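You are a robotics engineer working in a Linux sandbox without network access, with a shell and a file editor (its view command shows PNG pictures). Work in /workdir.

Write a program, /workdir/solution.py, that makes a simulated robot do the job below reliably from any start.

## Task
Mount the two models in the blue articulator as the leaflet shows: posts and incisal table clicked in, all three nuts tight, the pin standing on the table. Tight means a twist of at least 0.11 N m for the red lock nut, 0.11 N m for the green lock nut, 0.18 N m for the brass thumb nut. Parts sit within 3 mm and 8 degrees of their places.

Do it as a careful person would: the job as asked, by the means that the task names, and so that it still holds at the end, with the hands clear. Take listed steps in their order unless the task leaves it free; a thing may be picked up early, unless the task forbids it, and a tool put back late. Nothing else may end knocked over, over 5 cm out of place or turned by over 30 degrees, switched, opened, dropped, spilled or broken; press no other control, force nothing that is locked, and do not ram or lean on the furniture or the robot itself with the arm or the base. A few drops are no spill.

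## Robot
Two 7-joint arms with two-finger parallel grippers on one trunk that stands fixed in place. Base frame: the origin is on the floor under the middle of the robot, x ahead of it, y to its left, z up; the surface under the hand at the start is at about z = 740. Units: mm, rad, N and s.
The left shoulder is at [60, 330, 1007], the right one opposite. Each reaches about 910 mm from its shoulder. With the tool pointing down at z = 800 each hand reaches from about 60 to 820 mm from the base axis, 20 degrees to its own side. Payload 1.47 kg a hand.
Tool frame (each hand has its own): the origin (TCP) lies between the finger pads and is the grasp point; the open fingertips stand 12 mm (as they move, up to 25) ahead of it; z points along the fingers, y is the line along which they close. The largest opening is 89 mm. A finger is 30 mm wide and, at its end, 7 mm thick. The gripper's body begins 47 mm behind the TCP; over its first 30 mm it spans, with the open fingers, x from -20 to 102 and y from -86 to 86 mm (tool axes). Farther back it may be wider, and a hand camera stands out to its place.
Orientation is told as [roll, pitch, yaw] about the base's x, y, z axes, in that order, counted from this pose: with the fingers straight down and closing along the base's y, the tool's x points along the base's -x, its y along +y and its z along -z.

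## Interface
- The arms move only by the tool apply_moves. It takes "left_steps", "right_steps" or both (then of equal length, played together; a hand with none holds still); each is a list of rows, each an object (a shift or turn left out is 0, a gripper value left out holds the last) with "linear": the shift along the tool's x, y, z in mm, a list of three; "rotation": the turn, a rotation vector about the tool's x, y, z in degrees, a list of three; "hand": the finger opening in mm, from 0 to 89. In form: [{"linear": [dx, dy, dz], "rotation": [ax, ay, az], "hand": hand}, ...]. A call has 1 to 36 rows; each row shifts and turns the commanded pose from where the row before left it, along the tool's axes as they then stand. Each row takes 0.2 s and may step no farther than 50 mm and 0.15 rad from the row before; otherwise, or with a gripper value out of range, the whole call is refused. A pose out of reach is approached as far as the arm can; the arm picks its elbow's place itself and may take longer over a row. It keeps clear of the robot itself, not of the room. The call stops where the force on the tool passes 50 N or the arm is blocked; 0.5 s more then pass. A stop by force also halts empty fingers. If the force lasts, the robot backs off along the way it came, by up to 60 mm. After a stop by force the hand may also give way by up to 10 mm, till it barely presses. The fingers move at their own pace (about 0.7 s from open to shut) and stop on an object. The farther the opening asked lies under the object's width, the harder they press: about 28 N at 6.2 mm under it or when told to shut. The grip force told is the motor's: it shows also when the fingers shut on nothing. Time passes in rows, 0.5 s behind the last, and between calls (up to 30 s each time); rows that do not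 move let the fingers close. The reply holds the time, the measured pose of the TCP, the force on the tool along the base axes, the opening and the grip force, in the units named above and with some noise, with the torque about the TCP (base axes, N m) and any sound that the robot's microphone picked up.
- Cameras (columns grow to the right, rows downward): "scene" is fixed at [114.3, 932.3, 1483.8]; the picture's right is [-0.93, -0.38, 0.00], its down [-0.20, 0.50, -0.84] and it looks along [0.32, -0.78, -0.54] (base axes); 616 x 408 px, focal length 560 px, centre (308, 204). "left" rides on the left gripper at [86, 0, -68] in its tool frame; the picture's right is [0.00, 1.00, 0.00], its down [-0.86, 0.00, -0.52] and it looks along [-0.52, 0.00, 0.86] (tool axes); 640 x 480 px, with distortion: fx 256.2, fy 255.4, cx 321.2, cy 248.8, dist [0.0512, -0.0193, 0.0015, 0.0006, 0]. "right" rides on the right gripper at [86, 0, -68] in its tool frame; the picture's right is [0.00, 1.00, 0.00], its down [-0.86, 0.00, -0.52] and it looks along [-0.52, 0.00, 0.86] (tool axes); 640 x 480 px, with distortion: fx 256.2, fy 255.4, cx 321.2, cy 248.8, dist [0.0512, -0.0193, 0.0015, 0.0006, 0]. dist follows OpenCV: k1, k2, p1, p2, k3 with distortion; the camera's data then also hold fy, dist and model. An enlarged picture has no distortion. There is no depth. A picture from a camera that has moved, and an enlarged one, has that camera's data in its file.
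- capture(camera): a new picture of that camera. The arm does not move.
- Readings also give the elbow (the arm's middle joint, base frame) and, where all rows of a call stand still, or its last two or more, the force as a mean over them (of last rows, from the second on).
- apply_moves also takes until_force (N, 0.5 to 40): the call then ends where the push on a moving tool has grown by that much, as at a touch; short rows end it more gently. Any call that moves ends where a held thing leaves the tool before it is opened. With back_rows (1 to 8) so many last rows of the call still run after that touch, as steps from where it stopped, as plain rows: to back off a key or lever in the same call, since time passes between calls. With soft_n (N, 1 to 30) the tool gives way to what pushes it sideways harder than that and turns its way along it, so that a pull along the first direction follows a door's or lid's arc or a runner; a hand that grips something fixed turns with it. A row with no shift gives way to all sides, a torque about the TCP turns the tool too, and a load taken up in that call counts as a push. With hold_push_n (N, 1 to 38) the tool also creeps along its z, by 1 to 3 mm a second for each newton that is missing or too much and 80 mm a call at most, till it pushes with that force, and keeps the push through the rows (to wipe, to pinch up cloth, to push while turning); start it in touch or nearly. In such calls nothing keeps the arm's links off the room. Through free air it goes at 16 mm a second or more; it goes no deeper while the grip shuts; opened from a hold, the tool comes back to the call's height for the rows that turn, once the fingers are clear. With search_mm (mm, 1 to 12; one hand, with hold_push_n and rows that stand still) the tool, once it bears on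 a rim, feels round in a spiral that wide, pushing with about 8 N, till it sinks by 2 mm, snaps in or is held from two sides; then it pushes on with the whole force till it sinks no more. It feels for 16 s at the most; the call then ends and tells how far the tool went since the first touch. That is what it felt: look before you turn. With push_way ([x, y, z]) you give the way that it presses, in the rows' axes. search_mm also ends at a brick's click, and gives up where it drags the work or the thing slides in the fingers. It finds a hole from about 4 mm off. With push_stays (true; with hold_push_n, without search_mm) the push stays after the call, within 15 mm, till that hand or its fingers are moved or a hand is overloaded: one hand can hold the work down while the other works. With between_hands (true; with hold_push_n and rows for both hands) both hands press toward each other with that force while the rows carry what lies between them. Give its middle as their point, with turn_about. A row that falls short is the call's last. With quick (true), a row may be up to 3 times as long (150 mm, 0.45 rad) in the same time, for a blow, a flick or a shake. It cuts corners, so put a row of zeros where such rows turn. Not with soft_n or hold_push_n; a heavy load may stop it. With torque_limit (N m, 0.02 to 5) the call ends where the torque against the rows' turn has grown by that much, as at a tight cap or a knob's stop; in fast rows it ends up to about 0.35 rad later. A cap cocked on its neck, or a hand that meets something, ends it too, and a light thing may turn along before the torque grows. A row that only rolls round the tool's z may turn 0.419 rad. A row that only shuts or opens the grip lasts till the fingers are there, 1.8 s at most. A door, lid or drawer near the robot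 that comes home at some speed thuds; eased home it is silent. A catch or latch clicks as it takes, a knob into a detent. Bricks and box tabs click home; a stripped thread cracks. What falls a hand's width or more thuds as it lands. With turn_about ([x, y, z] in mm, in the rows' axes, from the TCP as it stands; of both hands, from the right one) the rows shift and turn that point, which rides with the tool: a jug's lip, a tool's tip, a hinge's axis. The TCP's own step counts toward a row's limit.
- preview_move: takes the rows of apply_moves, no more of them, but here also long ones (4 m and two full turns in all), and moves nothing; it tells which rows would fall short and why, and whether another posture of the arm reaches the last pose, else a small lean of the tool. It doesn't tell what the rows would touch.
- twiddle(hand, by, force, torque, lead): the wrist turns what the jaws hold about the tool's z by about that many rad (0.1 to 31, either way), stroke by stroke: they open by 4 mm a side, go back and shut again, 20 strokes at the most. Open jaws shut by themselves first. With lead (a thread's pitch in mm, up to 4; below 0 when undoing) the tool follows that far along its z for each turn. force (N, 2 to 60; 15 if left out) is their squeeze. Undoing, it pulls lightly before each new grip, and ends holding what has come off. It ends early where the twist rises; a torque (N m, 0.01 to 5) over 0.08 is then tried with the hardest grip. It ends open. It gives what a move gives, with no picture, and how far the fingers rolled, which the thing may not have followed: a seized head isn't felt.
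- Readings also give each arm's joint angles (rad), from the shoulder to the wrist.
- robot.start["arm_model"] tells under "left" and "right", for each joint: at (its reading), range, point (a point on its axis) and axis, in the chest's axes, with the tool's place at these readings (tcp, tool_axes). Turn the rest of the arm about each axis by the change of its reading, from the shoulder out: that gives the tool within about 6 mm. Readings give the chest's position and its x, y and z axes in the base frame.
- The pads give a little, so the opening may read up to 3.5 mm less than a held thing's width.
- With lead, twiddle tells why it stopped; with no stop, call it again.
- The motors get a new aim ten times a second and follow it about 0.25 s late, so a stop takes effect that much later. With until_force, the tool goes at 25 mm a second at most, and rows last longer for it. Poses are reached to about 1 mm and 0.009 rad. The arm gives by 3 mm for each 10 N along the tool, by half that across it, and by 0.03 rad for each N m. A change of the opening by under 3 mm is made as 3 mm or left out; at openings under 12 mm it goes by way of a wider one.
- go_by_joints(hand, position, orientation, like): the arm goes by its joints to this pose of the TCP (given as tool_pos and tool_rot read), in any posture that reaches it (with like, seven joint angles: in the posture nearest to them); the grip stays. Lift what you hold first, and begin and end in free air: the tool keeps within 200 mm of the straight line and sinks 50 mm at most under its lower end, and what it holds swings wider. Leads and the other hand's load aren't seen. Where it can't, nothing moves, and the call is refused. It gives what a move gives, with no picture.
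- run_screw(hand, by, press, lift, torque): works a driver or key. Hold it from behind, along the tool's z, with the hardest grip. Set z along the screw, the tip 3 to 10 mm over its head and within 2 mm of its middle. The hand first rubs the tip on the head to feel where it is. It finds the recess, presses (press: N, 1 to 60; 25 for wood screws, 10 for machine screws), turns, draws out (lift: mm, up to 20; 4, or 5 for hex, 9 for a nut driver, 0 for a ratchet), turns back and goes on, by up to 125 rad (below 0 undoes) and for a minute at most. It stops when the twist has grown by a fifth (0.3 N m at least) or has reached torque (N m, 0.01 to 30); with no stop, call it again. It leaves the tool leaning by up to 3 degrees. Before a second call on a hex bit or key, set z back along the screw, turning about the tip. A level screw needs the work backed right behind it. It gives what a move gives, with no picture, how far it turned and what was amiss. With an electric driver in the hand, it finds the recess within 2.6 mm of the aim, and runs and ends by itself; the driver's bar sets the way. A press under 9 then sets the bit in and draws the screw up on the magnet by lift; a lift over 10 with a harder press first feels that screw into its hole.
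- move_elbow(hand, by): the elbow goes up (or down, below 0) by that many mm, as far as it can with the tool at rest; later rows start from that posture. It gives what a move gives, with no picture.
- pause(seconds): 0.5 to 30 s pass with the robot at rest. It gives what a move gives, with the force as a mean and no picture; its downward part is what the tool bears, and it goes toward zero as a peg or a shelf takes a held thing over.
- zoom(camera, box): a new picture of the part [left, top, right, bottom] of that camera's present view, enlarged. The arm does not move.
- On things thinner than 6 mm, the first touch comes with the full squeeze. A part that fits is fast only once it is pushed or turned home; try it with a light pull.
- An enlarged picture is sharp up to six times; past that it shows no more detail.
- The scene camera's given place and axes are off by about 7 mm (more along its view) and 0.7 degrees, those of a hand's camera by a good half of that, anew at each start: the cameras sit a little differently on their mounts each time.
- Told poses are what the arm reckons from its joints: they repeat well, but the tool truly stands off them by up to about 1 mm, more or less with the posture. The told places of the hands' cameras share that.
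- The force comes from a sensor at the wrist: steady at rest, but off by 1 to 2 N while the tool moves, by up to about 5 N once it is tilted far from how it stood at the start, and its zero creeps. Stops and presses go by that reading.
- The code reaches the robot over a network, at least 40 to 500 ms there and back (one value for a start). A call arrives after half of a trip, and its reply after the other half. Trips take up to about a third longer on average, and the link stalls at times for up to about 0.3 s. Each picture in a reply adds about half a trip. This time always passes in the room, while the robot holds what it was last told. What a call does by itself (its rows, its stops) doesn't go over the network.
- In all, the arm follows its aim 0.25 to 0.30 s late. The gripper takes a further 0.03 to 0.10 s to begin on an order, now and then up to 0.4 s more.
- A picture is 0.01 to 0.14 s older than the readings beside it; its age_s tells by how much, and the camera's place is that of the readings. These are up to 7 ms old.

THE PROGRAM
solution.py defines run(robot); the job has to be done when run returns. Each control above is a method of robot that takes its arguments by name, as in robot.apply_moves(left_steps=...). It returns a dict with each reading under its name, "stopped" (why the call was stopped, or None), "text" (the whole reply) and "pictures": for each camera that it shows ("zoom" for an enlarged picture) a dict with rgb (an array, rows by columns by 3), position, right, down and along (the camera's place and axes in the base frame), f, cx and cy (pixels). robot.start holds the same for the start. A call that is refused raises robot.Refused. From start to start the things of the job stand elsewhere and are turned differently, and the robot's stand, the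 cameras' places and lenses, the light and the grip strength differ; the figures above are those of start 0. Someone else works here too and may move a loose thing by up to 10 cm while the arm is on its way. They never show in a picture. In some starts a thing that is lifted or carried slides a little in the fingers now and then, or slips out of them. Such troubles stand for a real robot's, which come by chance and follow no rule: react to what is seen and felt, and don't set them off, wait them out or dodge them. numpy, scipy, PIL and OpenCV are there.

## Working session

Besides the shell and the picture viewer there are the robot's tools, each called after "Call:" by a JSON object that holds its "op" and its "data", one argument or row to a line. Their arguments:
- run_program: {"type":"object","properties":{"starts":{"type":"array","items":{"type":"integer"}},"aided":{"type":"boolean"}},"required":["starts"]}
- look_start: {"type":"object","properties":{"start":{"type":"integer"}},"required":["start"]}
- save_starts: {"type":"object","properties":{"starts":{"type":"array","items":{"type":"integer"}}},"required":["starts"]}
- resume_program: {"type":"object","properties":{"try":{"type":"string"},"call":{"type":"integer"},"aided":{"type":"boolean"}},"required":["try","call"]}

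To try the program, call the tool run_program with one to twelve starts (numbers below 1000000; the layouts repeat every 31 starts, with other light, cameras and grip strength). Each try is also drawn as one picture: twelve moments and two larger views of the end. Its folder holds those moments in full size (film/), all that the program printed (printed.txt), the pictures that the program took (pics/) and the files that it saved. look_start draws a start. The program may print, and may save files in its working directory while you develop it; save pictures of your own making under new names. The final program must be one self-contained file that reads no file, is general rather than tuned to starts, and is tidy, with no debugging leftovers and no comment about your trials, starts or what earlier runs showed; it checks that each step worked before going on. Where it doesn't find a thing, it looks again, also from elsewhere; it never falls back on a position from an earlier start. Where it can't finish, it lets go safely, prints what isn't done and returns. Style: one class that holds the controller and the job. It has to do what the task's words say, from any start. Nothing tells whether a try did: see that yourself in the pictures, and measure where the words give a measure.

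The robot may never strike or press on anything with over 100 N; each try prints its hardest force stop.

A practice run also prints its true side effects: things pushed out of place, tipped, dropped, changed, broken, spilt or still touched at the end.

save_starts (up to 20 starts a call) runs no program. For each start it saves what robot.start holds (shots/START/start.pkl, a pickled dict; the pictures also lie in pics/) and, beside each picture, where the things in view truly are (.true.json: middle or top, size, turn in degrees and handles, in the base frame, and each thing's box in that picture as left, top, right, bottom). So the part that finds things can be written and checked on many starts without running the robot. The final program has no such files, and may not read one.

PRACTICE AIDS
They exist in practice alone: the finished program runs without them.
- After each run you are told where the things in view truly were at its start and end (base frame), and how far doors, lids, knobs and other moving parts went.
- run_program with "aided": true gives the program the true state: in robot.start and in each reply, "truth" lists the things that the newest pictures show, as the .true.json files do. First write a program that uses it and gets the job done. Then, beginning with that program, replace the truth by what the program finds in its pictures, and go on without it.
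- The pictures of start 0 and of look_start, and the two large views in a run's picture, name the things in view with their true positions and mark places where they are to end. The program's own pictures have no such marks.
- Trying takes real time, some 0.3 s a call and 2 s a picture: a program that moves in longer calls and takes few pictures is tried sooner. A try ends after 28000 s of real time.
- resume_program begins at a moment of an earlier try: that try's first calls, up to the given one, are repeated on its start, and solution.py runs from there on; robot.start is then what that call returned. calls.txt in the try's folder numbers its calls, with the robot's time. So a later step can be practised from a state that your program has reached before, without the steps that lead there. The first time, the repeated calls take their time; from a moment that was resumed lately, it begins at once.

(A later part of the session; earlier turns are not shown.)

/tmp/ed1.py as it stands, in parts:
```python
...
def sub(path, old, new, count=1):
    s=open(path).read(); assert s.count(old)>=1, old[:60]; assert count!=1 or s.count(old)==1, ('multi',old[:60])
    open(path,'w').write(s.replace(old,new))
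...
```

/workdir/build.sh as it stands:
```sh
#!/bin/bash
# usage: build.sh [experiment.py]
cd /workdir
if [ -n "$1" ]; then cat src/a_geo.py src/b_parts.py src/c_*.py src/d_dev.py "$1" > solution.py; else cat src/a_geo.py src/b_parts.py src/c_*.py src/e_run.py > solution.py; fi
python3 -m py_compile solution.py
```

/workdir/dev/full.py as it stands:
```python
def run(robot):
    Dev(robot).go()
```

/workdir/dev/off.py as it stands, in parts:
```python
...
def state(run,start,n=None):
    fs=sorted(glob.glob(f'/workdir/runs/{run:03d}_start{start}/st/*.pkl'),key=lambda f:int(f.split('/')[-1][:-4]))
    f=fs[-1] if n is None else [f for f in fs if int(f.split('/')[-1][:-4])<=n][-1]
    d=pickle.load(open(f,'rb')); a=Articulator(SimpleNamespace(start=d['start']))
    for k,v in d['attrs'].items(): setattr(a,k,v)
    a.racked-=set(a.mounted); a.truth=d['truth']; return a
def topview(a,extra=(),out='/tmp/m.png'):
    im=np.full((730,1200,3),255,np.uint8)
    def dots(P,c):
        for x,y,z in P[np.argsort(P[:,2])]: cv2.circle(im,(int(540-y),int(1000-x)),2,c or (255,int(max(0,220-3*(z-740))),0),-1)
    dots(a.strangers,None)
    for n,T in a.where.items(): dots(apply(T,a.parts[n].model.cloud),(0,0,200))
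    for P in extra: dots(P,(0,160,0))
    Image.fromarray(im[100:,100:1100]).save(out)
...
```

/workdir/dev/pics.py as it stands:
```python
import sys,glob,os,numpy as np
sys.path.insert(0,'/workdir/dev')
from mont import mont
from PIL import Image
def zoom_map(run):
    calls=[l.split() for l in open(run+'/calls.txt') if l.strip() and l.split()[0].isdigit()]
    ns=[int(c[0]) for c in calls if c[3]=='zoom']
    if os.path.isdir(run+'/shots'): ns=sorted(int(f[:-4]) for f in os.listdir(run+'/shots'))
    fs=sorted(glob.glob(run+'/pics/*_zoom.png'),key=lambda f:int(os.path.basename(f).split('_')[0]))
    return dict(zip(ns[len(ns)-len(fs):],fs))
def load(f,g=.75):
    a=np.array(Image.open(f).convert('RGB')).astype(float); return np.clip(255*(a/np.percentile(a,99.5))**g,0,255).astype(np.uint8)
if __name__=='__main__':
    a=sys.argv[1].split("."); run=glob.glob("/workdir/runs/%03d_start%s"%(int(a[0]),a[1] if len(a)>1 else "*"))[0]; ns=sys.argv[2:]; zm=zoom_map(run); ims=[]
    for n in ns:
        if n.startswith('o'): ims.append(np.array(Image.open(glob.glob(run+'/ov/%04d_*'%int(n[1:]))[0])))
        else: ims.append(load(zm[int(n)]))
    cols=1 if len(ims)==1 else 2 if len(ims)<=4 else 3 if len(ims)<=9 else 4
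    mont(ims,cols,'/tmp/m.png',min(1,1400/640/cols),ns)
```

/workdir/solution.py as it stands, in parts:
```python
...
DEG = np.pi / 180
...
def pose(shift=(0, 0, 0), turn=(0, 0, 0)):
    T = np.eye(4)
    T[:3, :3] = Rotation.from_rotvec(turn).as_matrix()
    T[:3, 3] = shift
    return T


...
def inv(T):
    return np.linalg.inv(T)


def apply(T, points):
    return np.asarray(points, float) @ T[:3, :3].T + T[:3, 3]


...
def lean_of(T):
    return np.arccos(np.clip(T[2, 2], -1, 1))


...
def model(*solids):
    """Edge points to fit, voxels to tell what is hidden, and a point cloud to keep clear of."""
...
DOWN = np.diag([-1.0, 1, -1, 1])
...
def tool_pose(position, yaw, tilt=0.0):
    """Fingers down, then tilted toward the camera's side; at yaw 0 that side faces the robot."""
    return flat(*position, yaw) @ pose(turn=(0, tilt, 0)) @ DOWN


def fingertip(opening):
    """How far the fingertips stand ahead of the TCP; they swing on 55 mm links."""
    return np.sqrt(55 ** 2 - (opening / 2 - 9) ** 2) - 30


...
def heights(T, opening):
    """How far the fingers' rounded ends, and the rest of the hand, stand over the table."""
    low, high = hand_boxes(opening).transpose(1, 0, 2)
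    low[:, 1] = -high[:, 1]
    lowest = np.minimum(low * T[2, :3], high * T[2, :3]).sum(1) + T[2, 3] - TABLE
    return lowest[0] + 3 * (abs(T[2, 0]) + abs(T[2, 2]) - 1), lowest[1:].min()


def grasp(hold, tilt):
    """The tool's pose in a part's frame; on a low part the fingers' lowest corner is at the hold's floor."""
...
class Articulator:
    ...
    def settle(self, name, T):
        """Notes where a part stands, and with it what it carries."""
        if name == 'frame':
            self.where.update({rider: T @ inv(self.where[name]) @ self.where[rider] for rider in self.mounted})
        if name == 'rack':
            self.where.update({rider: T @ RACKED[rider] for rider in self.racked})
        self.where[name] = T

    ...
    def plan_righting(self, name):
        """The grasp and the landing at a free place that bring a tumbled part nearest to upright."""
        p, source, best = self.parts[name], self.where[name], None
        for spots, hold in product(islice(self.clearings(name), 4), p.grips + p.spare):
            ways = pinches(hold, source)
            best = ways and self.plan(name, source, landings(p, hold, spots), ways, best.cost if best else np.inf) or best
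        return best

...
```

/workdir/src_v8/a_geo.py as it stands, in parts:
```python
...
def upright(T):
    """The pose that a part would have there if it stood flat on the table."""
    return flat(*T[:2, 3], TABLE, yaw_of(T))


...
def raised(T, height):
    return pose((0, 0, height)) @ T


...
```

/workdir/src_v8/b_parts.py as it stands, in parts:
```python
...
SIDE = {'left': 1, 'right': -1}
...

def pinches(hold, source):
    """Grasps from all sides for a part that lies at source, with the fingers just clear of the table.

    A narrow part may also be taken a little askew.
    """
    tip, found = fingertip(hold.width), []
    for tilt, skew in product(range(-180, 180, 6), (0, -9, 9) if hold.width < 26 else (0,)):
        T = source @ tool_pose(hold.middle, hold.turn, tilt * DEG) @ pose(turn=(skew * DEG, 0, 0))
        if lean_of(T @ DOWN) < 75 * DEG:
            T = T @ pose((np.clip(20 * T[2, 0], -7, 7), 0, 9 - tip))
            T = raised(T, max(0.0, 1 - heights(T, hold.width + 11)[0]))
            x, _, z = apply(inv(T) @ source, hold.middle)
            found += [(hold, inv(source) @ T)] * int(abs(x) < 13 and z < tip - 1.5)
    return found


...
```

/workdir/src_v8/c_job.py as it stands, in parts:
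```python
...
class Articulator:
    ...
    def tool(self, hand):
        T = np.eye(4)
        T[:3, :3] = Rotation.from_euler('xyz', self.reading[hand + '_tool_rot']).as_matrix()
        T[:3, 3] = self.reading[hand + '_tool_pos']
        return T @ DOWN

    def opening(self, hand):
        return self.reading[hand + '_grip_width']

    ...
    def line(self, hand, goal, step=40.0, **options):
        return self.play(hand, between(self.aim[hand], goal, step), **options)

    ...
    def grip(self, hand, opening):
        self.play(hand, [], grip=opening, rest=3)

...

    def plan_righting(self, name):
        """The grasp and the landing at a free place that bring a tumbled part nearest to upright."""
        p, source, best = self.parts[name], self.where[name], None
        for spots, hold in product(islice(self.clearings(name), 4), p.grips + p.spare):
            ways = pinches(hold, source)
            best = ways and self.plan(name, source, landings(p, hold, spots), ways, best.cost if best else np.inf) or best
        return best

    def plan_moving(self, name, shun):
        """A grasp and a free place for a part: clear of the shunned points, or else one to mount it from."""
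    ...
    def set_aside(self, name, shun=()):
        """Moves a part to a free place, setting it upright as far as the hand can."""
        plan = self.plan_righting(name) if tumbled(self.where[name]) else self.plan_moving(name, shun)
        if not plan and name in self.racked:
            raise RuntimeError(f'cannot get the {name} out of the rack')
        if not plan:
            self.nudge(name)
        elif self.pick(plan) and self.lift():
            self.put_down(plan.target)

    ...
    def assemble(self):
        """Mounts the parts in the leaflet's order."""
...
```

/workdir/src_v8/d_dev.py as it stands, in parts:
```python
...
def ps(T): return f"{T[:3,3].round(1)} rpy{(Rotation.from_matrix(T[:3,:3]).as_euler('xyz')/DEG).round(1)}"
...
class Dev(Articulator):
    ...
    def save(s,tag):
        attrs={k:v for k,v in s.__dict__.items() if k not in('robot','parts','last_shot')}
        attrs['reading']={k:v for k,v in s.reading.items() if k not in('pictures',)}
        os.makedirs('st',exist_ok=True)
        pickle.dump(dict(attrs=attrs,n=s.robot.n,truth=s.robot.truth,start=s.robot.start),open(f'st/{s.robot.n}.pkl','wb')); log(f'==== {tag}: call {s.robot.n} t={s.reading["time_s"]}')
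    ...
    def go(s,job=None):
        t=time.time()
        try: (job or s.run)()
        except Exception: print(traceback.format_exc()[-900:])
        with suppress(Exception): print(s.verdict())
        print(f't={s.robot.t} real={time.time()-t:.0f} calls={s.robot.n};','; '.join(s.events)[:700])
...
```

```bash
cd /workdir && ls runs | grep -E "_start(25|56|87|118|149|180|211)$"; for r in $(ls runs | grep -E "_start(25|56|87|118|149|180|211)$"); do echo == $r; grep -E "measure upper model|hunted" runs/$r/log.txt 2>/dev/null | cut -c1-150 | head -6; done; grep -n "upper model" runs/049_start180/log.txt | cut -c1-200 | head -30
```

```text
040_start25
041_start25
042_start56
044_start25
047_start149
049_start180
== 040_start25
== 041_start25
  #63 measure upper model 0.67 [861.6 153.6 740.6] rpy[   0.3    0.2 -160.9] d=[ 4.9 -2.4  0.6] err[ 0.2 -2.4  0.6] -1
  #184 measure upper model 0.73 [861.3 155.8 739.9] rpy[  -0.    -0.1 -160.9] d=[-0.4 -2.1 -0.1] err[-0.  -0.3 -0.1] -1
  #192 measure upper model 0.07 [859.5 151.9 740. ] rpy[   0.    -0.  -160.7] d=[ 2.9  3.1 -0. ] err[-57.8 -21.2  -0. ] 0
  #193 measure upper model 0.06 [852.6 172.  740. ] rpy[   0.     0.  -154.1] d=[  2.9 -18.2  -0. ] err[-64.8  -1.1  -0. ] 7
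  #196 measure upper model 0.64 [918.3 169.8 740.8] rpy[   0.3    0.3 -161.7] d=[ 5.8 -0.9  0.8] err[ 0.9 -3.2  0.8] -1
== 042_start56
  #68 measure upper model 0.68 [860.9 156.3 740. ] rpy[   0.2    0.1 -160.6] d=[ 2.8 -1.4 -0. ] err[-0.5  0.3 -0. ] -1
  #195 measure upper model 0.76 [860.7 156.8 739.8] rpy[  -0.    -0.  -160.6] d=[-0.  -0.5 -0.2] err[-0.6  0.7 -0.2] -1
  #221 measure upper model 0.69 [390.5 100.4 739.8] rpy[  -0.1   -0.1 -179.7] d=[-0.1 -0.2 -0.2] err[-0.4  0.4 -0.2] 0
  #243 measure upper model 0.62 [481.  -94.  786.2] rpy[-0.1 -0.4 92.2] d=[-0.4  0.   0.5] err[ 0.  -0.   0.2] 0
== 044_start25
  #67 measure upper model 0.67 [861.9 154.  740.6] rpy[   0.3    0.2 -160.8] d=[5.5 0.2 0.6] err[ 0.5 -2.1  0.6] -1
  #205 measure upper model 0.74 [861.1 155.8 740. ] rpy[  -0.    -0.  -160.8] d=[ 0.1 -2.   0. ] err[-0.2 -0.3  0. ] -1
  #226 measure upper model 0.71 [389.9  99.3 739.6] rpy[   0.    -0.1 -179.8] d=[-0.7 -0.1 -0.4] err[-0.1 -0.7 -0.4] 0
  #246 measure upper model 0.59 [480.8 -95.7 786. ] rpy[-0.1 -0.2 91.5] d=[-0.3 -0.2  0.3] err[-0.2 -0.7  0. ] -0
== 047_start149
  #64 measure upper model 0.69 [859.6 156.7 739.2] rpy[   0.2   -0.  -160.6] d=[ 3.8 -2.2 -0.8] err[-1.7  0.7 -0.8] -1
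  hunted [379.  121.  751.7] rpy[-175.9    0.2  149.8]  err[-0.5  0.1 -0.6] 180 tilt 176 real 48
  hunted [385.5 133.  740. ] rpy[  0.    0.  -29.2]  err[-0.7  0.6  0. ] -0 real 69
  hunted [ 591.8 -302.6  754.7] rpy[  90.2   -0.3 -149.6]  err[ 0.  -0.2  0.7] 38 tilt 90 real 97
  hunted [ 550.8 -241.9  755.4] rpy[-179.6    0.9  -31.3]  err[-0.3  0.2  0.9] -0 tilt 180 real 89
  hunted [ 550.2 -254.7  754.1] rpy[  90.2   -0.6 -179.9]  err[ 0.1 -0.2  0. ] 16 tilt 90 real 94
== 049_start180
  #60 measure upper model 0.70 [861.  155.  740.5] rpy[   0.2    0.2 -160.7] d=[ 3.2 -0.1  0.5] err[-0.4 -1.   0.5] -1
  #198 measure upper model 0.74 [860.6 156.  740.3] rpy[  -0.    -0.  -160.7] d=[ 0.  -1.1  0.3] err[-0.7 -0.   0.3] -1
  #206 measure upper model 0.07 [858.8 161.1 740. ] rpy[   0.    0. -168.] d=[ 0.  -5.4 -0. ] err[-85.4 -21.9  -0. ] -6
  #207 measure upper model 0.11 [846.8 172.  740. ] rpy[  -0.    -0.  -156.8] d=[  7.7 -19.6  -0. ] err[-97.6 -11.1  -0. ] 5
  #211 measure upper model 0.66 [944.4 181.  740.4] rpy[   0.5    0.3 -162.4] d=[0.7 0.9 0.4] err[ 0.  -2.   0.4] -0
33:  #60 measure upper model 0.70 [861.  155.  740.5] rpy[   0.2    0.2 -160.7] d=[ 3.2 -0.1  0.5] err[-0.4 -1.   0.5] -1
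98:==== upper model: call 194 t=371.1
99:!! aside upper model
100:PICK upper model left lean 40 hand lean 40 turn 0 cost 51
101:  #198 measure upper model 0.74 [860.6 156.  740.3] rpy[  -0.    -0.  -160.7] d=[ 0.  -1.1  0.3] err[-0.7 -0.   0.3] -1
102:!! pick failed upper model
103:==== upper model: call 204 t=395.9
104:!! aside upper model
105:PICK upper model left lean 52 hand lean 52 turn 0 cost 62
106:  #206 measure upper model 0.07 [858.8 161.1 740. ] rpy[   0.    0. -168.] d=[ 0.  -5.4 -0. ] err[-85.4 -21.9  -0. ] -6
107:  #207 measure upper model 0.11 [846.8 172.  740. ] rpy[  -0.    -0.  -156.8] d=[  7.7 -19.6  -0. ] err[-97.6 -11.1  -0. ] 5
108:!! survey ['upper model']
109:  #211 measure upper model 0.66 [944.4 181.  740.4] rpy[   0.5    0.3 -162.4] d=[0.7 0.9 0.4] err[ 0.  -2.   0.4] -0
110:!! pick failed upper model
111:==== upper model: call 211 t=403.2
112:!! aside upper model
```

```bash
cd /workdir && grep -E "^   #(19[4-9]|20[0-9]) " runs/049_start180/all.txt | cut -c1-260; echo; grep -E "^   #(18[2-9]|19[0-2]) " runs/041_start25/all.txt | cut -c1-260; echo;  grep -E "^   #(20[3-9]|21[0-4]) " runs/044_start25/all.txt | cut -c1-260; grep -A1 "aside upper model" runs/04{1,4}_start25/log.txt runs/042_start56/log.txt | grep PICK
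```

```text
   #195 t=377.4 r  [460.3, -530.7, 987.7] F [-0.2, 0.0, -0.3] w 88.8 |  M [0.02, -0.03, 0.0] [-0.7 -0.1  0.2  2.1  0.   1.2 -1.5]
   #196 t=382.9 l  [858.6, 157.1, 850.1] F [0.8, 0.6, 0.5] w 88.8 |  M [-0.08, 0.13, -0.03] [ 0.5  1.1 -0.4  1.  -0.2  0.6  0.9]
   #197 t=384.3 l  [858.4, 154.6, 852.6] F [0.7, 0.7, 0.6] w 88.8 |  M [-0.09, 0.13, -0.04] [ 0.5  1.1 -0.4  1.  -0.2  0.6  0.9]
   #199 t=386.4 l  [858.3, 154.6, 852.4] F [0.9, 0.8, 0.5] w 64.7 |  M [-0.1, 0.15, -0.04] [ 0.5  1.1 -0.4  1.  -0.2  0.6  0.9]
   #200 t=387.8 l  [857.6, 156.0, 817.3] F [0.8, 0.4, 0.5] w 64.7 |  M [-0.05, 0.14, -0.01] [ 0.5  1.2 -0.4  1.  -0.2  0.5  0.9]
   #201 t=390.5 l  until_force=6 [857.8, 156.5, 777.6] F [1.3, 0.3, 0.7] w 64.7 |  M [-0.06, 0.21, 0.01] [ 0.5  1.3 -0.4  0.9 -0.2  0.5  0.9]
   #202 t=392.1 l  [857.8, 156.4, 777.7] F [1.3, 0.3, 0.5] w 43.6 |  M [-0.05, 0.19, 0.01] [ 0.5  1.3 -0.4  0.9 -0.2  0.5  0.9]
   #203 t=393.7 l  [857.8, 156.3, 777.7] F [1.1, 0.4, 0.6] w 64.7 |  M [-0.06, 0.19, 0.0] [ 0.5  1.3 -0.4  0.9 -0.2  0.5  0.9]
   #204 t=395.9 l  [857.4, 155.7, 837.2] F [0.9, 0.2, 0.4] w 64.7 |  M [-0.04, 0.14, 0.01] [ 0.5  1.1 -0.4  1.  -0.2  0.5  0.9]
   #205 t=397.8 l  [854.0, 154.6, 851.6] F [1.3, 0.4, 0.6] w 88.8 |  M [-0.06, 0.18, 0.0] [ 0.7  1.1 -0.7  1.2 -0.3  0.3  1.1]
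   #208 t=401.8 l  [636.2, 144.4, 1019.7] F [0.9, 0.3, 0.3] w 88.8 |  M [-0.04, 0.14, -0.02] [ 0.6  0.1 -0.3  1.9 -0.2  0.7  0.5]
   #209 t=403.2 l  [636.4, 144.4, 1020.0] F [1.0, 0.4, 0.2] w 88.8 |  M [-0.05, 0.14, -0.03] [ 0.6  0.1 -0.3  1.9 -0.2  0.7  0.5]

   #182 t=378.2 r  [460.0, -529.8, 987.7] F [-0.3, -0.7, 0.0] w 88.9 |  M [0.12, -0.06, -0.01] [-1.  -0.1  0.5  2.1  0.   1.2 -1.5]
   #183 t=383.7 l  [858.1, 153.5, 851.7] F [0.3, -0.4, 0.1] w 88.9 |  M [0.05, 0.06, 0.05] [ 0.4  1.1 -0.2  1.  -0.5  0.6  1. ]
   #185 t=386.0 l  [858.1, 153.6, 852.1] F [0.2, -0.2, -0.1] w 64.9 |  M [0.04, 0.02, 0.04] [ 0.4  1.1 -0.2  1.  -0.5  0.6  1. ]
   #186 t=387.5 l  [858.3, 155.7, 817.2] F [-0.2, -0.2, 0.4] w 64.9 |  M [0.02, 0.01, 0.02] [ 0.4  1.1 -0.2  1.  -0.5  0.5  1. ]
   #187 t=390.2 l  until_force=6 [857.7, 156.4, 777.6] F [0.1, -0.2, 0.0] w 64.9 |  M [0.05, 0.0, 0.03] [ 0.4  1.2 -0.2  0.9 -0.5  0.5  1.1]
   #188 t=392.4 l  [857.7, 156.4, 777.6] F [0.3, -0.3, -0.1] w 0.0 |  M [0.05, 0.02, 0.04] [ 0.4  1.2 -0.2  0.9 -0.5  0.5  1.1]
   #189 t=394.6 l  [857.7, 156.4, 777.6] F [0.2, -0.1, 0.0] w 65.1 |  M [0.04, 0.01, 0.02] [ 0.4  1.2 -0.2  0.9 -0.5  0.5  1.1]
   #190 t=396.8 l  [857.4, 156.2, 837.6] F [0.1, -0.4, 0.1] w 65.1 |  M [0.06, 0.03, 0.05] [ 0.4  1.1 -0.2  1.  -0.5  0.6  1. ]
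   #191 t=398.4 l  [857.4, 156.1, 851.9] F [0.0, -0.2, 0.0] w 88.9 |  M [0.03, 0.0, 0.03] [ 0.3  1.1 -0.1  1.  -0.6  0.6  1. ]

   #203 t=412.0 l  [858.6, 152.2, 849.6] F [0.0, -0.4, 0.1] w 88.4 |  M [0.05, 0.01, 0.05] [ 0.4  1.1 -0.2  1.  -0.4  0.6  1. ]
   #204 t=413.5 l  [858.5, 153.4, 852.5] F [0.1, -0.4, 0.0] w 88.4 |  M [0.06, 0.0, 0.04] [ 0.4  1.1 -0.2  1.  -0.4  0.6  1. ]
   #206 t=415.8 l  [858.5, 153.4, 852.6] F [0.1, -0.4, -0.1] w 64.5 |  M [0.06, 0.0, 0.06] [ 0.4  1.1 -0.2  1.  -0.4  0.6  1. ]
   #207 t=417.5 l  [857.7, 155.4, 817.7] F [0.1, -0.3, 0.2] w 64.5 |  M [0.05, 0.02, 0.04] [ 0.4  1.1 -0.3  1.  -0.4  0.5  1. ]
   #208 t=420.2 l  until_force=6 [857.3, 155.2, 778.1] F [0.2, -0.1, -0.1] w 64.5 |  M [0.04, 0.02, 0.04] [ 0.4  1.2 -0.3  0.9 -0.4  0.5  1. ]
   #209 t=421.9 l  [857.3, 155.3, 778.2] F [0.4, -0.2, 0.1] w 53.9 |  M [0.02, 0.03, 0.04] [ 0.4  1.2 -0.3  0.9 -0.4  0.5  1. ]
   #210 t=423.8 l  [857.5, 155.6, 818.4] F [0.2, -0.3, -0.8] w 53.9 |  M [0.05, 0.02, 0.04] [ 0.4  1.1 -0.3  1.  -0.4  0.5  1. ]
   #211 t=428.5 l  [385.2, 100.5, 833.0] F [0.1, -0.3, -0.7] w 53.9 |  M [0.05, 0.0, 0.04] [ 1.5 -0.2 -0.7  2.7 -1.7  0.5  2.2]
   #213 t=430.7 l  [385.0, 99.5, 833.6] F [0.1, -0.4, -0.6] w 53.9 |  M [0.07, 0.01, 0.05] [ 1.5 -0.2 -0.7  2.7 -1.7  0.5  2.2]
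   #214 t=434.2 l  until_force=7 [385.4, 99.8, 791.9] F [0.2, -0.3, -0.6] w 53.9 |  M [0.06, 0.02, 0.06] [ 1.5  0.1 -0.7  2.7 -1.9  0.4  2.5]
runs/041_start25/log.txt-PICK upper model left lean 40 hand lean 40 turn 0 cost 51
runs/041_start25/log.txt-PICK upper model left lean 40 hand lean 40 turn 0 cost 80
runs/044_start25/log.txt-PICK upper model left lean 40 hand lean 40 turn 0 cost 51
runs/042_start56/log.txt-PICK upper model left lean 40 hand lean 40 turn 0 cost 51
```

```bash
cd /workdir && cat dev/x.py | head -20; cat > dev/x2.py <<'E'
def run(robot):
    d=Dev(robot,'/workdir/runs/049_start180/st/194.pkl'); d.reading.update(robot.start); d.aim={h:d.tool(h) for h in SIDE}
    def tell(tag):
        r=d.robot.capture(camera='left'); print(tag,d.reading['left_tool_pos'],d.opening('left'),[(t['centre'],t['yaw'],t.get('tilt')) for t in r['truth'] if 'upper model' in t['name']])
    tell('start')
    T=d.aim['left'].copy(); T[:3,3]=(857.8,156.4,777.7)
    for h in (30,20,12,6,0):
        d.line('left',raised(T,h),5,until_force=6,rest=1); tell(h)
    for w in (58,53,44):
        d.grip('left',w); tell(w)
E
./build.sh dev/x2.py
```

```text
def run(robot):
    if robot.start['time_s']<1: return Dev(robot).go()
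    late=robot.start['time_s']>1000
    d=Dev(robot,'/workdir/runs/050_start185/st/646.pkl' if late else '/workdir/runs/050_start193/st/233.pkl')
    def job():
        name='green nut' if late else 'white plate'
        for k in range(10):
            if name in d.mounted: break
            d.review() if d.shaken else d.install(name)
        print(d.mounted[-1])
    d.go(job)
```

Call:
{"op": "resume_program", "data": {
  "try": "049_start180",
  "call": 200,
  "aided": true
}}

```text
start 180: the program ran to its end; ended at 406 s after 17 calls; force stops 0; side effects: none; picture: runs/055_start180/film.png
truly, at the start (base frame, mm): articulator frame middle [487.0, -94.0, 750.0], turned 93.0 degrees; incisal pin middle [713.0, -31.0, 789.0], turned -71.0 degrees; black mounting plate middle [590.0, 130.0, 746.0], turned 167.0 degrees; white mounting plate middle [501.0, 57.0, 755.0], turned 173.0 degrees; yellow lower model middle [616.0, -138.0, 752.0], turned 63.0 degrees; purple bite record middle [447.0, -277.0, 744.0], turned -94.0 degrees; green upper model middle [861.0, 157.0, 754.0], turned -160.0 degrees; upper arm middle [573.0, -277.0, 748.0], turned -114.0 degrees; red post middle [700.0, 14.0, 793.0], turned -71.0 degrees; red lock nut middle [699.0, -151.0, 747.0], turned -5.0 degrees; green post middle [683.0, 63.0, 793.0], turned -71.0 degrees; green lock nut middle [472.0, -425.0, 747.0], turned 95.0 degrees; incisal table middle [615.0, 2.0, 747.0], turned -139.0 degrees; brass thumb nut middle [347.0, -185.0, 747.0], turned 48.0 degrees; small steel ring middle [499.0, 245.0, 767.0], turned -90.0 degrees; large steel ring middle [499.0, 325.0, 767.0], turned -90.0 degrees
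truly, at the end (base frame, mm): articulator frame middle [487.0, -94.0, 750.0], turned 93.0 degrees; incisal pin middle [713.0, -31.0, 789.0], turned -71.0 degrees; white mounting plate middle [501.0, 57.0, 755.0], turned 173.0 degrees; yellow lower model middle [482.0, -93.0, 772.0], turned 92.0 degrees; purple bite record middle [485.0, -93.0, 784.0], turned 93.0 degrees; green upper model middle [944.0, 184.0, 754.0], turned -162.0 degrees; upper arm middle [573.0, -277.0, 748.0], turned -114.0 degrees; red post middle [700.0, 14.0, 793.0], turned -71.0 degrees; red lock nut middle [699.0, -151.0, 747.0], turned -5.0 degrees; green post middle [683.0, 63.0, 793.0], turned -71.0 degrees; green lock nut middle [472.0, -425.0, 747.0], turned 95.0 degrees; incisal table middle [543.0, -91.0, 760.0], turned 2.0 degrees; large ring liner middle [664.0, 245.0, 765.0], turned -90.0 degrees; post rack middle [698.0, 13.0, 752.0], turned -71.0 degrees; three-tooth segment middle [520.0, -518.0, 765.0], turned -90.0 degrees; bridge die middle [519.0, -552.0, 763.0], turned -90.0 degrees
start [857.6, 155.9, 817.4] 64.7 [([944.0, 184.0, 754.0], -162.0, 0)]
30 [857.8, 156.7, 807.7] 64.7 [([944.0, 184.0, 754.0], -162.0, 0)]
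20 [858.1, 156.3, 797.8] 64.7 [([944.0, 184.0, 754.0], -162.0, 0)]
12 [857.8, 156.4, 789.2] 64.7 [([944.0, 184.0, 754.0], -162.0, 0)]
6 [858.0, 155.9, 784.3] 64.7 [([944.0, 184.0, 754.0], -162.0, 0)]
0 [858.3, 156.7, 778.1] 64.7 [([944.0, 184.0, 754.0], -162.0, 0)]
58 [858.3, 156.7, 778.2] 57.8 [([944.0, 184.0, 754.0], -162.0, 0)]
53 [858.3, 156.7, 778.2] 52.8 [([944.0, 184.0, 754.0], -162.0, 0)]
44 [858.3, 156.7, 778.2] 43.6 [([944.0, 184.0, 754.0], -162.0, 0)]
```

```bash
cd /workdir; ./build.sh dev/full.py; export OMP_NUM_THREADS=1; cat > /tmp/z1.py <<'E'
import sys,time; sys.path.insert(0,'/workdir/dev')
from off import *
import solution as S
def pinches2(hold, source, asides=(0,)):
    tip, found = fingertip(hold.width), []
    for tilt, skew, aside in product(range(-180, 180, 6), (0, -9, 9) if hold.width < 26 else (0,), asides):
        T = source @ tool_pose(hold.middle, hold.turn, tilt * DEG) @ pose(turn=(skew * DEG, 0, 0))
        if lean_of(T @ DOWN) < 75 * DEG:
            T = T @ pose((aside or np.clip(20 * T[2, 0], -7, 7), 0, 9 - tip))
            T = raised(T, max(0.0, 1 - heights(T, hold.width + 11)[0]))
            x, _, z = apply(inv(T) @ source, hold.middle)
            found += [(hold, inv(source) @ T)] * int(abs(x) < 13 and z < tip - 1.5)
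    return found
S.pinches=partial(pinches2,asides=(-11,0,11))
cases=[(state(53,202),'brass nut'),(state(53,209),'green post')]
o=[x for h in (0,1) for x in pickle.load(open(f'/tmp/moved{h}.pkl','rb'))]
for (run,st,c,n,mv,T),v,t in o:
    if v in('FAIL','nudge') and n!='white plate':
        a=state(run,st,c); a.settle(mv,T); cases.append((a,n))
for k,(a,n) in enumerate(cases):
    t=time.time(); pl=a.plan_righting(n); print(k,n,ps(a.where[n]),'frame',ps(a.where['frame']),pl and (pl.hand,pl.hold.width,round(lean_of(a.where[n]@pl.grasp@DOWN)/DEG),round(pl.cost)),round(time.time()-t),flush=True)
    topview(a,[apply(a.where[n],a.parts[n].model.cloud)],f'/tmp/c{k}.png')
ims=[Image.open(f'/tmp/c{k}.png').resize((500,315)) for k in range(len(cases))][:9]
W=Image.new('RGB',(1500,315*((len(ims)+2)//3)),'white')
for k,im in enumerate(ims): W.paste(im,(500*(k%3),315*(k//3)))
W.save('/tmp/m.png')
E
timeout 560 python3 /tmp/z1.py
```

```text
0 brass nut [ 685.4 -180.2  740. ] rpy[  0.    0.  142.1] frame [ 594.7 -161.3  740. ] rpy[   0.     0.  -114.5] ('right', 27.8, 6, 19) 15
1 green post [737.6  65.1 771.1] rpy[ -89.1   -0.2 -105.5] frame [ 635.7 -174.1  740. ] rpy[  0.    0.  -98.2] None 7
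2 red nut [724.    7.3 740. ] rpy[ 0.  0. -0.] frame [626.4  -3.6 740. ] rpy[  0.    0.  -90.3] ('left', 24.8, 11, 38) 42
3 brass nut [ 713.6 -114.9  740. ] rpy[ 0.  0. -0.] frame [ 619.4 -137.3  740. ] rpy[  0.    0.  -85.9] ('right', 27.8, 0, 44) 19
4 green nut [757.7  52.8 740. ] rpy[0. 0. 0.] frame [622.4 -17.  740. ] rpy[  0.    0.  -88.6] ('left', 24.8, 15, 31) 26
5 lower model [587.1 198.3 740. ] rpy[ 0.  0. 60.] frame [ 635.3 -173.5  740. ] rpy[  0.    0.  -97.7] None 2
6 upper model [915.8 169.9 740. ] rpy[   0.     0.  -160.6] frame [480.3 -93.6 740. ] rpy[ 0.   0.  92.9] None 1
7 upper model [900.8 143.8 740. ] rpy[   0.     0.  -160.6] frame [480.3 -93.6 740. ] rpy[ 0.   0.  92.9] None 1
8 red nut [662.3 -54.1 740. ] rpy[ 0.  0. -0.] frame [570.2 -43.6 740. ] rpy[  0.    0.  -90.1] ('right', 24.8, 6, 19) 53
```

View /tmp/m.png

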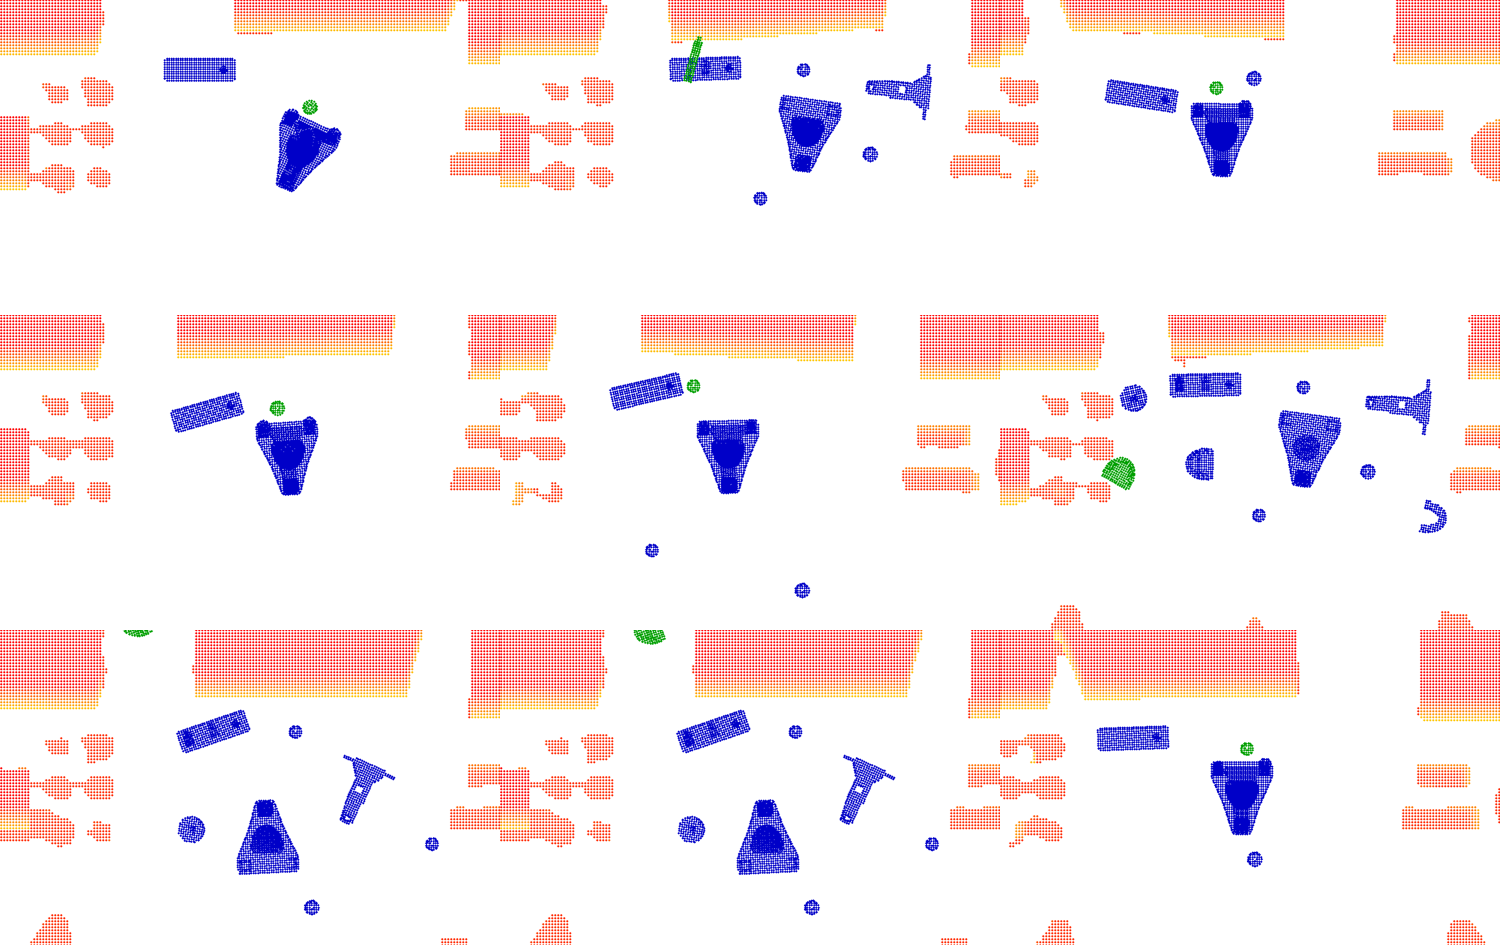

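```bash
cd /workdir && export OMP_NUM_THREADS=1; python3 - <<'E'
import sys,time; sys.path.insert(0,'/workdir/dev')
from off import *
o=[x for h in (0,1) for x in pickle.load(open(f'/tmp/moved{h}.pkl','rb'))]
for (run,st,c,n,mv,T),v,t in o:
    if v in('FAIL','nudge') or T[0,3]>870: print(run,st,c,n,mv,T[:2,3].round(),v,round(t))
E
```

```text
46 128 432 red nut red nut [724.   7.] FAIL 127
46 130 232 white plate white plate [754.  57.] FAIL 75
46 132 613 brass nut brass nut [ 714. -115.] nudge 153
46 133 373 green nut green nut [758.  53.] FAIL 114
44 139 246 white plate white plate [745. 208.] nudge 73
42 85 142 lower model lower model [587. 198.] FAIL 28
42 56 190 upper model upper model [916. 170.] FAIL 42
42 56 190 upper model upper model [901. 144.] nudge 28
42 58 400 red nut red nut [662. -54.] nudge 200
```

```bash
cd /workdir && python3 - <<'E'
exec(open('/tmp/ed1.py').read())
sub('src/b_parts.py','''def pinches(hold, source):
    """Grasps from all sides for a part that lies at source, with the fingers just clear of the table.

    A narrow part may also be taken a little askew.
    """
    tip, found = fingertip(hold.width), []
    for tilt, skew in product(range(-180, 180, 6), (0, -9, 9) if hold.width < 26 else (0,)):
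''','''def pinches(hold, source, asides=(0,)):
    """Grasps from all sides for a part that lies at source, with the fingers just clear of the table.

    A narrow part may also be taken a little askew. With asides, the part lies that far off the pads' middle.
    """
    tip, found = fingertip(hold.width), []
    for tilt, skew, aside in product(range(-180, 180, 6), (0, -9, 9) if hold.width < 26 else (0,), asides):
''')
sub('src/b_parts.py',"T = T @ pose((np.clip(20 * T[2, 0], -7, 7), 0, 9 - tip))","T = T @ pose((aside or np.clip(20 * T[2, 0], -7, 7), 0, 9 - tip))")
sub('src/c_job.py','''    def plan_righting(self, name):
        """The grasp and the landing at a free place that bring a tumbled part nearest to upright."""
''','''    def plan_righting(self, name, asides=(0,)):
        """The grasp and the landing at a free place that bring a tumbled or hemmed-in part nearest to upright."""
''')
sub('src/c_job.py',"            ways = pinches(hold, source)\n","            ways = pinches(hold, source, asides)\n")
sub('src/c_job.py','''else self.plan_moving(name, shun)
        if not plan and name in self.racked:''','''else self.plan_moving(name, shun)
        plan = plan or self.plan_righting(name, (-10, 10))
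        if not plan and name in self.racked:''')
E
ls runs/053_start202/st | sort -n | tail -4; tail -12 runs/053_start202/log.txt | cut -c1-180; tail -8 runs/053_start202/calls.txt; ./build.sh dev/full.py; export OMP_NUM_THREADS=1; cat > /tmp/z2.py <<'E'
import sys,time; sys.path.insert(0,'/workdir/dev')
from off import *
cases=[(state(53,202),'brass nut'),(state(48,151),'pin'),(state(48,160),'pin')]
o=[x for h in (0,1) for x in pickle.load(open(f'/tmp/moved{h}.pkl','rb'))]
for (run,st,c,n,mv,T),v,t in o:
    if v in('FAIL','nudge') and 'nut' in n:
        a=state(run,st,c); a.settle(mv,T); cases.append((a,n))
for k,(a,n) in enumerate(cases):
    t=time.time(); pl=a.plan_righting(n,(-10,10)); print(k,n,ps(a.where[n]),pl and (pl.hand,pl.hold.width,round(lean_of(a.where[n]@pl.grasp@DOWN)/DEG),round(pl.cost),round(lean_of(pl.target)/DEG),apply(inv(pl.grasp),pl.hold.middle).round(1)),round(time.time()-t),flush=True)
E
timeout 500 python3 /tmp/z2.py
```

```text
676.pkl
733.pkl
745.pkl
773.pkl
!! DROP brass nut 0.2
   #743 t=1688.8 r  [697.8, -171.5, 906.4] F [1.3, -0.2, 1.6] w 49.9 | heard: thud
==== hunt brass nut: call 745 t=1691.6
  #767 any way 5 shots 0.64 [ 685.4 -180.2  739.6] rpy[  0.2  -0.2 142.1] from [ 686. -180.  750.]
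!! hunt brass nut True lean 0
  hunted [ 685.4 -180.2  740. ] rpy[  0.    0.  142.1]  err[-1.6  0.8  0. ] real 44
!! set_in failed brass nut
!! review
  #772 measure frame 0.72 [ 594.7 -161.3  739.7] rpy[  -0.     0.  -114.5] d=[ 0.1 -0.6 -0.3] err[-2.2  0.4  0.2] 1
  #773 measure upper arm 0.74 [ 594.2 -163.5  816.6] rpy[  -0.1   -0.1 -115. ] d=[2.3 0.5 0.1] err[-2.5  1.1 -0.4] 0
==== brass nut: call 773 t=1761.0
!! aside brass nut
769 1740.6 s zoom
770 1759.2 s apply_moves
771 1761.0 s apply_moves
772 1761.0 s zoom
773 1761.4 s zoom
774 1795.6 s apply_moves
775 1796.8 s apply_moves
776 1796.8 s capture
0 brass nut [ 685.4 -180.2  740. ] rpy[  0.    0.  142.1] ('right', 27.8, 6, 19, 0, array([-9.7, -0. , 18.3])) 10
1 pin [556.9   2.4 740. ] rpy[  0.    0.  -88.4] ('left', 13.8, 48, 310, 75, array([10.,  0., 16.])) 335
2 pin [758.7 -73.  741.9] rpy[ 84.8   4.6 -91.4] ('right', 13.8, 15, 301, 90, array([10.9,  0.9, 20.6])) 17
3 red nut [724.    7.3 740. ] rpy[ 0.  0. -0.] ('left', 24.8, 11, 37, 0, array([-10.5,  -0.7,  20.2])) 24
4 brass nut [ 713.6 -114.9  740. ] rpy[ 0.  0. -0.] ('right', 27.8, 0, 44, 0, array([-10.,  -0.,  16.])) 12
5 green nut [757.7  52.8 740. ] rpy[0. 0. 0.] ('left', 24.8, 20, 39, 0, array([-11.4,   0.7,  20. ])) 17
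6 red nut [662.3 -54.1 740. ] rpy[ 0.  0. -0.] ('right', 24.8, 6, 19, 0, array([-9.7,  0. , 18.5])) 32
```

```bash
cd /workdir && cat > dev/x.py <<'E'
def run(robot):
    d=Dev(robot,'/workdir/runs/053_start202/st/773.pkl'); d.reading.update({k:v for k,v in robot.start.items() if k!='pictures'})
    def job():
        d.assemble(); print('mounted',d.mounted[-1])
    d.go(job)
E
./build.sh dev/x.py
```

```text
(no output)
```

Call:
{"op": "resume_program", "data": {
  "try": "053_start202",
  "call": 773,
  "aided": true
}}

```text
start 202: the program ran to its end; ended at 2114 s after 105 calls; force stops 0; side effects: none; picture: runs/056_start202/film.png
truly, at the start (base frame, mm): articulator frame middle [589.0, -160.0, 750.0], turned -114.0 degrees; incisal pin middle [762.0, -8.0, 789.0], turned -90.0 degrees; black mounting plate middle [374.0, -1.0, 746.0], turned 174.0 degrees; white mounting plate middle [669.0, 136.0, 755.0], turned -95.0 degrees; yellow lower model middle [526.0, 166.0, 752.0], turned -88.0 degrees; purple bite record middle [410.0, -305.0, 744.0], turned -138.0 degrees; green upper model middle [606.0, -18.0, 754.0], turned -158.0 degrees; upper arm middle [697.0, -383.0, 748.0], turned 121.0 degrees; red post middle [765.0, 39.0, 793.0], turned -90.0 degrees; red lock nut middle [463.0, -201.0, 747.0], turned -171.0 degrees; green post middle [765.0, 91.0, 793.0], turned -90.0 degrees; green lock nut middle [495.0, -354.0, 747.0], turned 59.0 degrees; incisal table middle [748.0, -103.0, 747.0], turned -138.0 degrees; brass thumb nut middle [720.0, -175.0, 747.0], turned 136.0 degrees; small steel ring middle [549.0, 245.0, 767.0], turned -90.0 degrees; yellow silicone ring middle [634.0, 245.0, 767.0], turned -90.0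 degrees
truly, at the end (base frame, mm): articulator frame middle [591.0, -159.0, 750.0], turned -115.0 degrees; incisal pin middle [540.0, -137.0, 810.0], turned -115.0 degrees; black mounting plate middle [597.0, -162.0, 758.0], turned 64.0 degrees; white mounting plate middle [596.0, -163.0, 824.0], turned -119.0 degrees; yellow lower model middle [596.0, -162.0, 772.0], turned -117.0 degrees; purple bite record middle [593.0, -161.0, 784.0], turned -118.0 degrees; green upper model middle [595.0, -163.0, 800.0], turned -120.0 degrees; upper arm middle [589.0, -159.0, 825.0], turned -115.0 degrees; red post middle [664.0, -143.0, 791.0], turned -115.0 degrees; red lock nut middle [671.0, -146.0, 833.0], turned -10.0 degrees; green post middle [626.0, -226.0, 791.0], turned -115.0 degrees; green lock nut middle [632.0, -229.0, 833.0], turned 5.0 degrees; incisal table middle [541.0, -136.0, 760.0], turned -24.0 degrees; brass thumb nut middle [596.0, -163.0, 832.0], turned -155.0 degrees; blue sprue base middle [549.0, 595.0, 751.0], turned -90.0 degrees; ring carrier middle [599.0, 460.0, 747.0], turned -90.0 degrees
mounted pin
VERDICT 2.2 mm (upper model), 5 deg (upper model)
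t=2113.6 real=560 calls=878; #773 aside brass nut
```

```bash
cd /workdir && ./build.sh && awk 'length>122{print FILENAME": "FNR": "length}' solution.py; grep -n "open(\|pickle\|truth" solution.py; cp solution.py solution_v9.py; cp -r src src_v9; diff solution_v8.py solution_v9.py | grep -c '^[<>]'
```

```text
15
```

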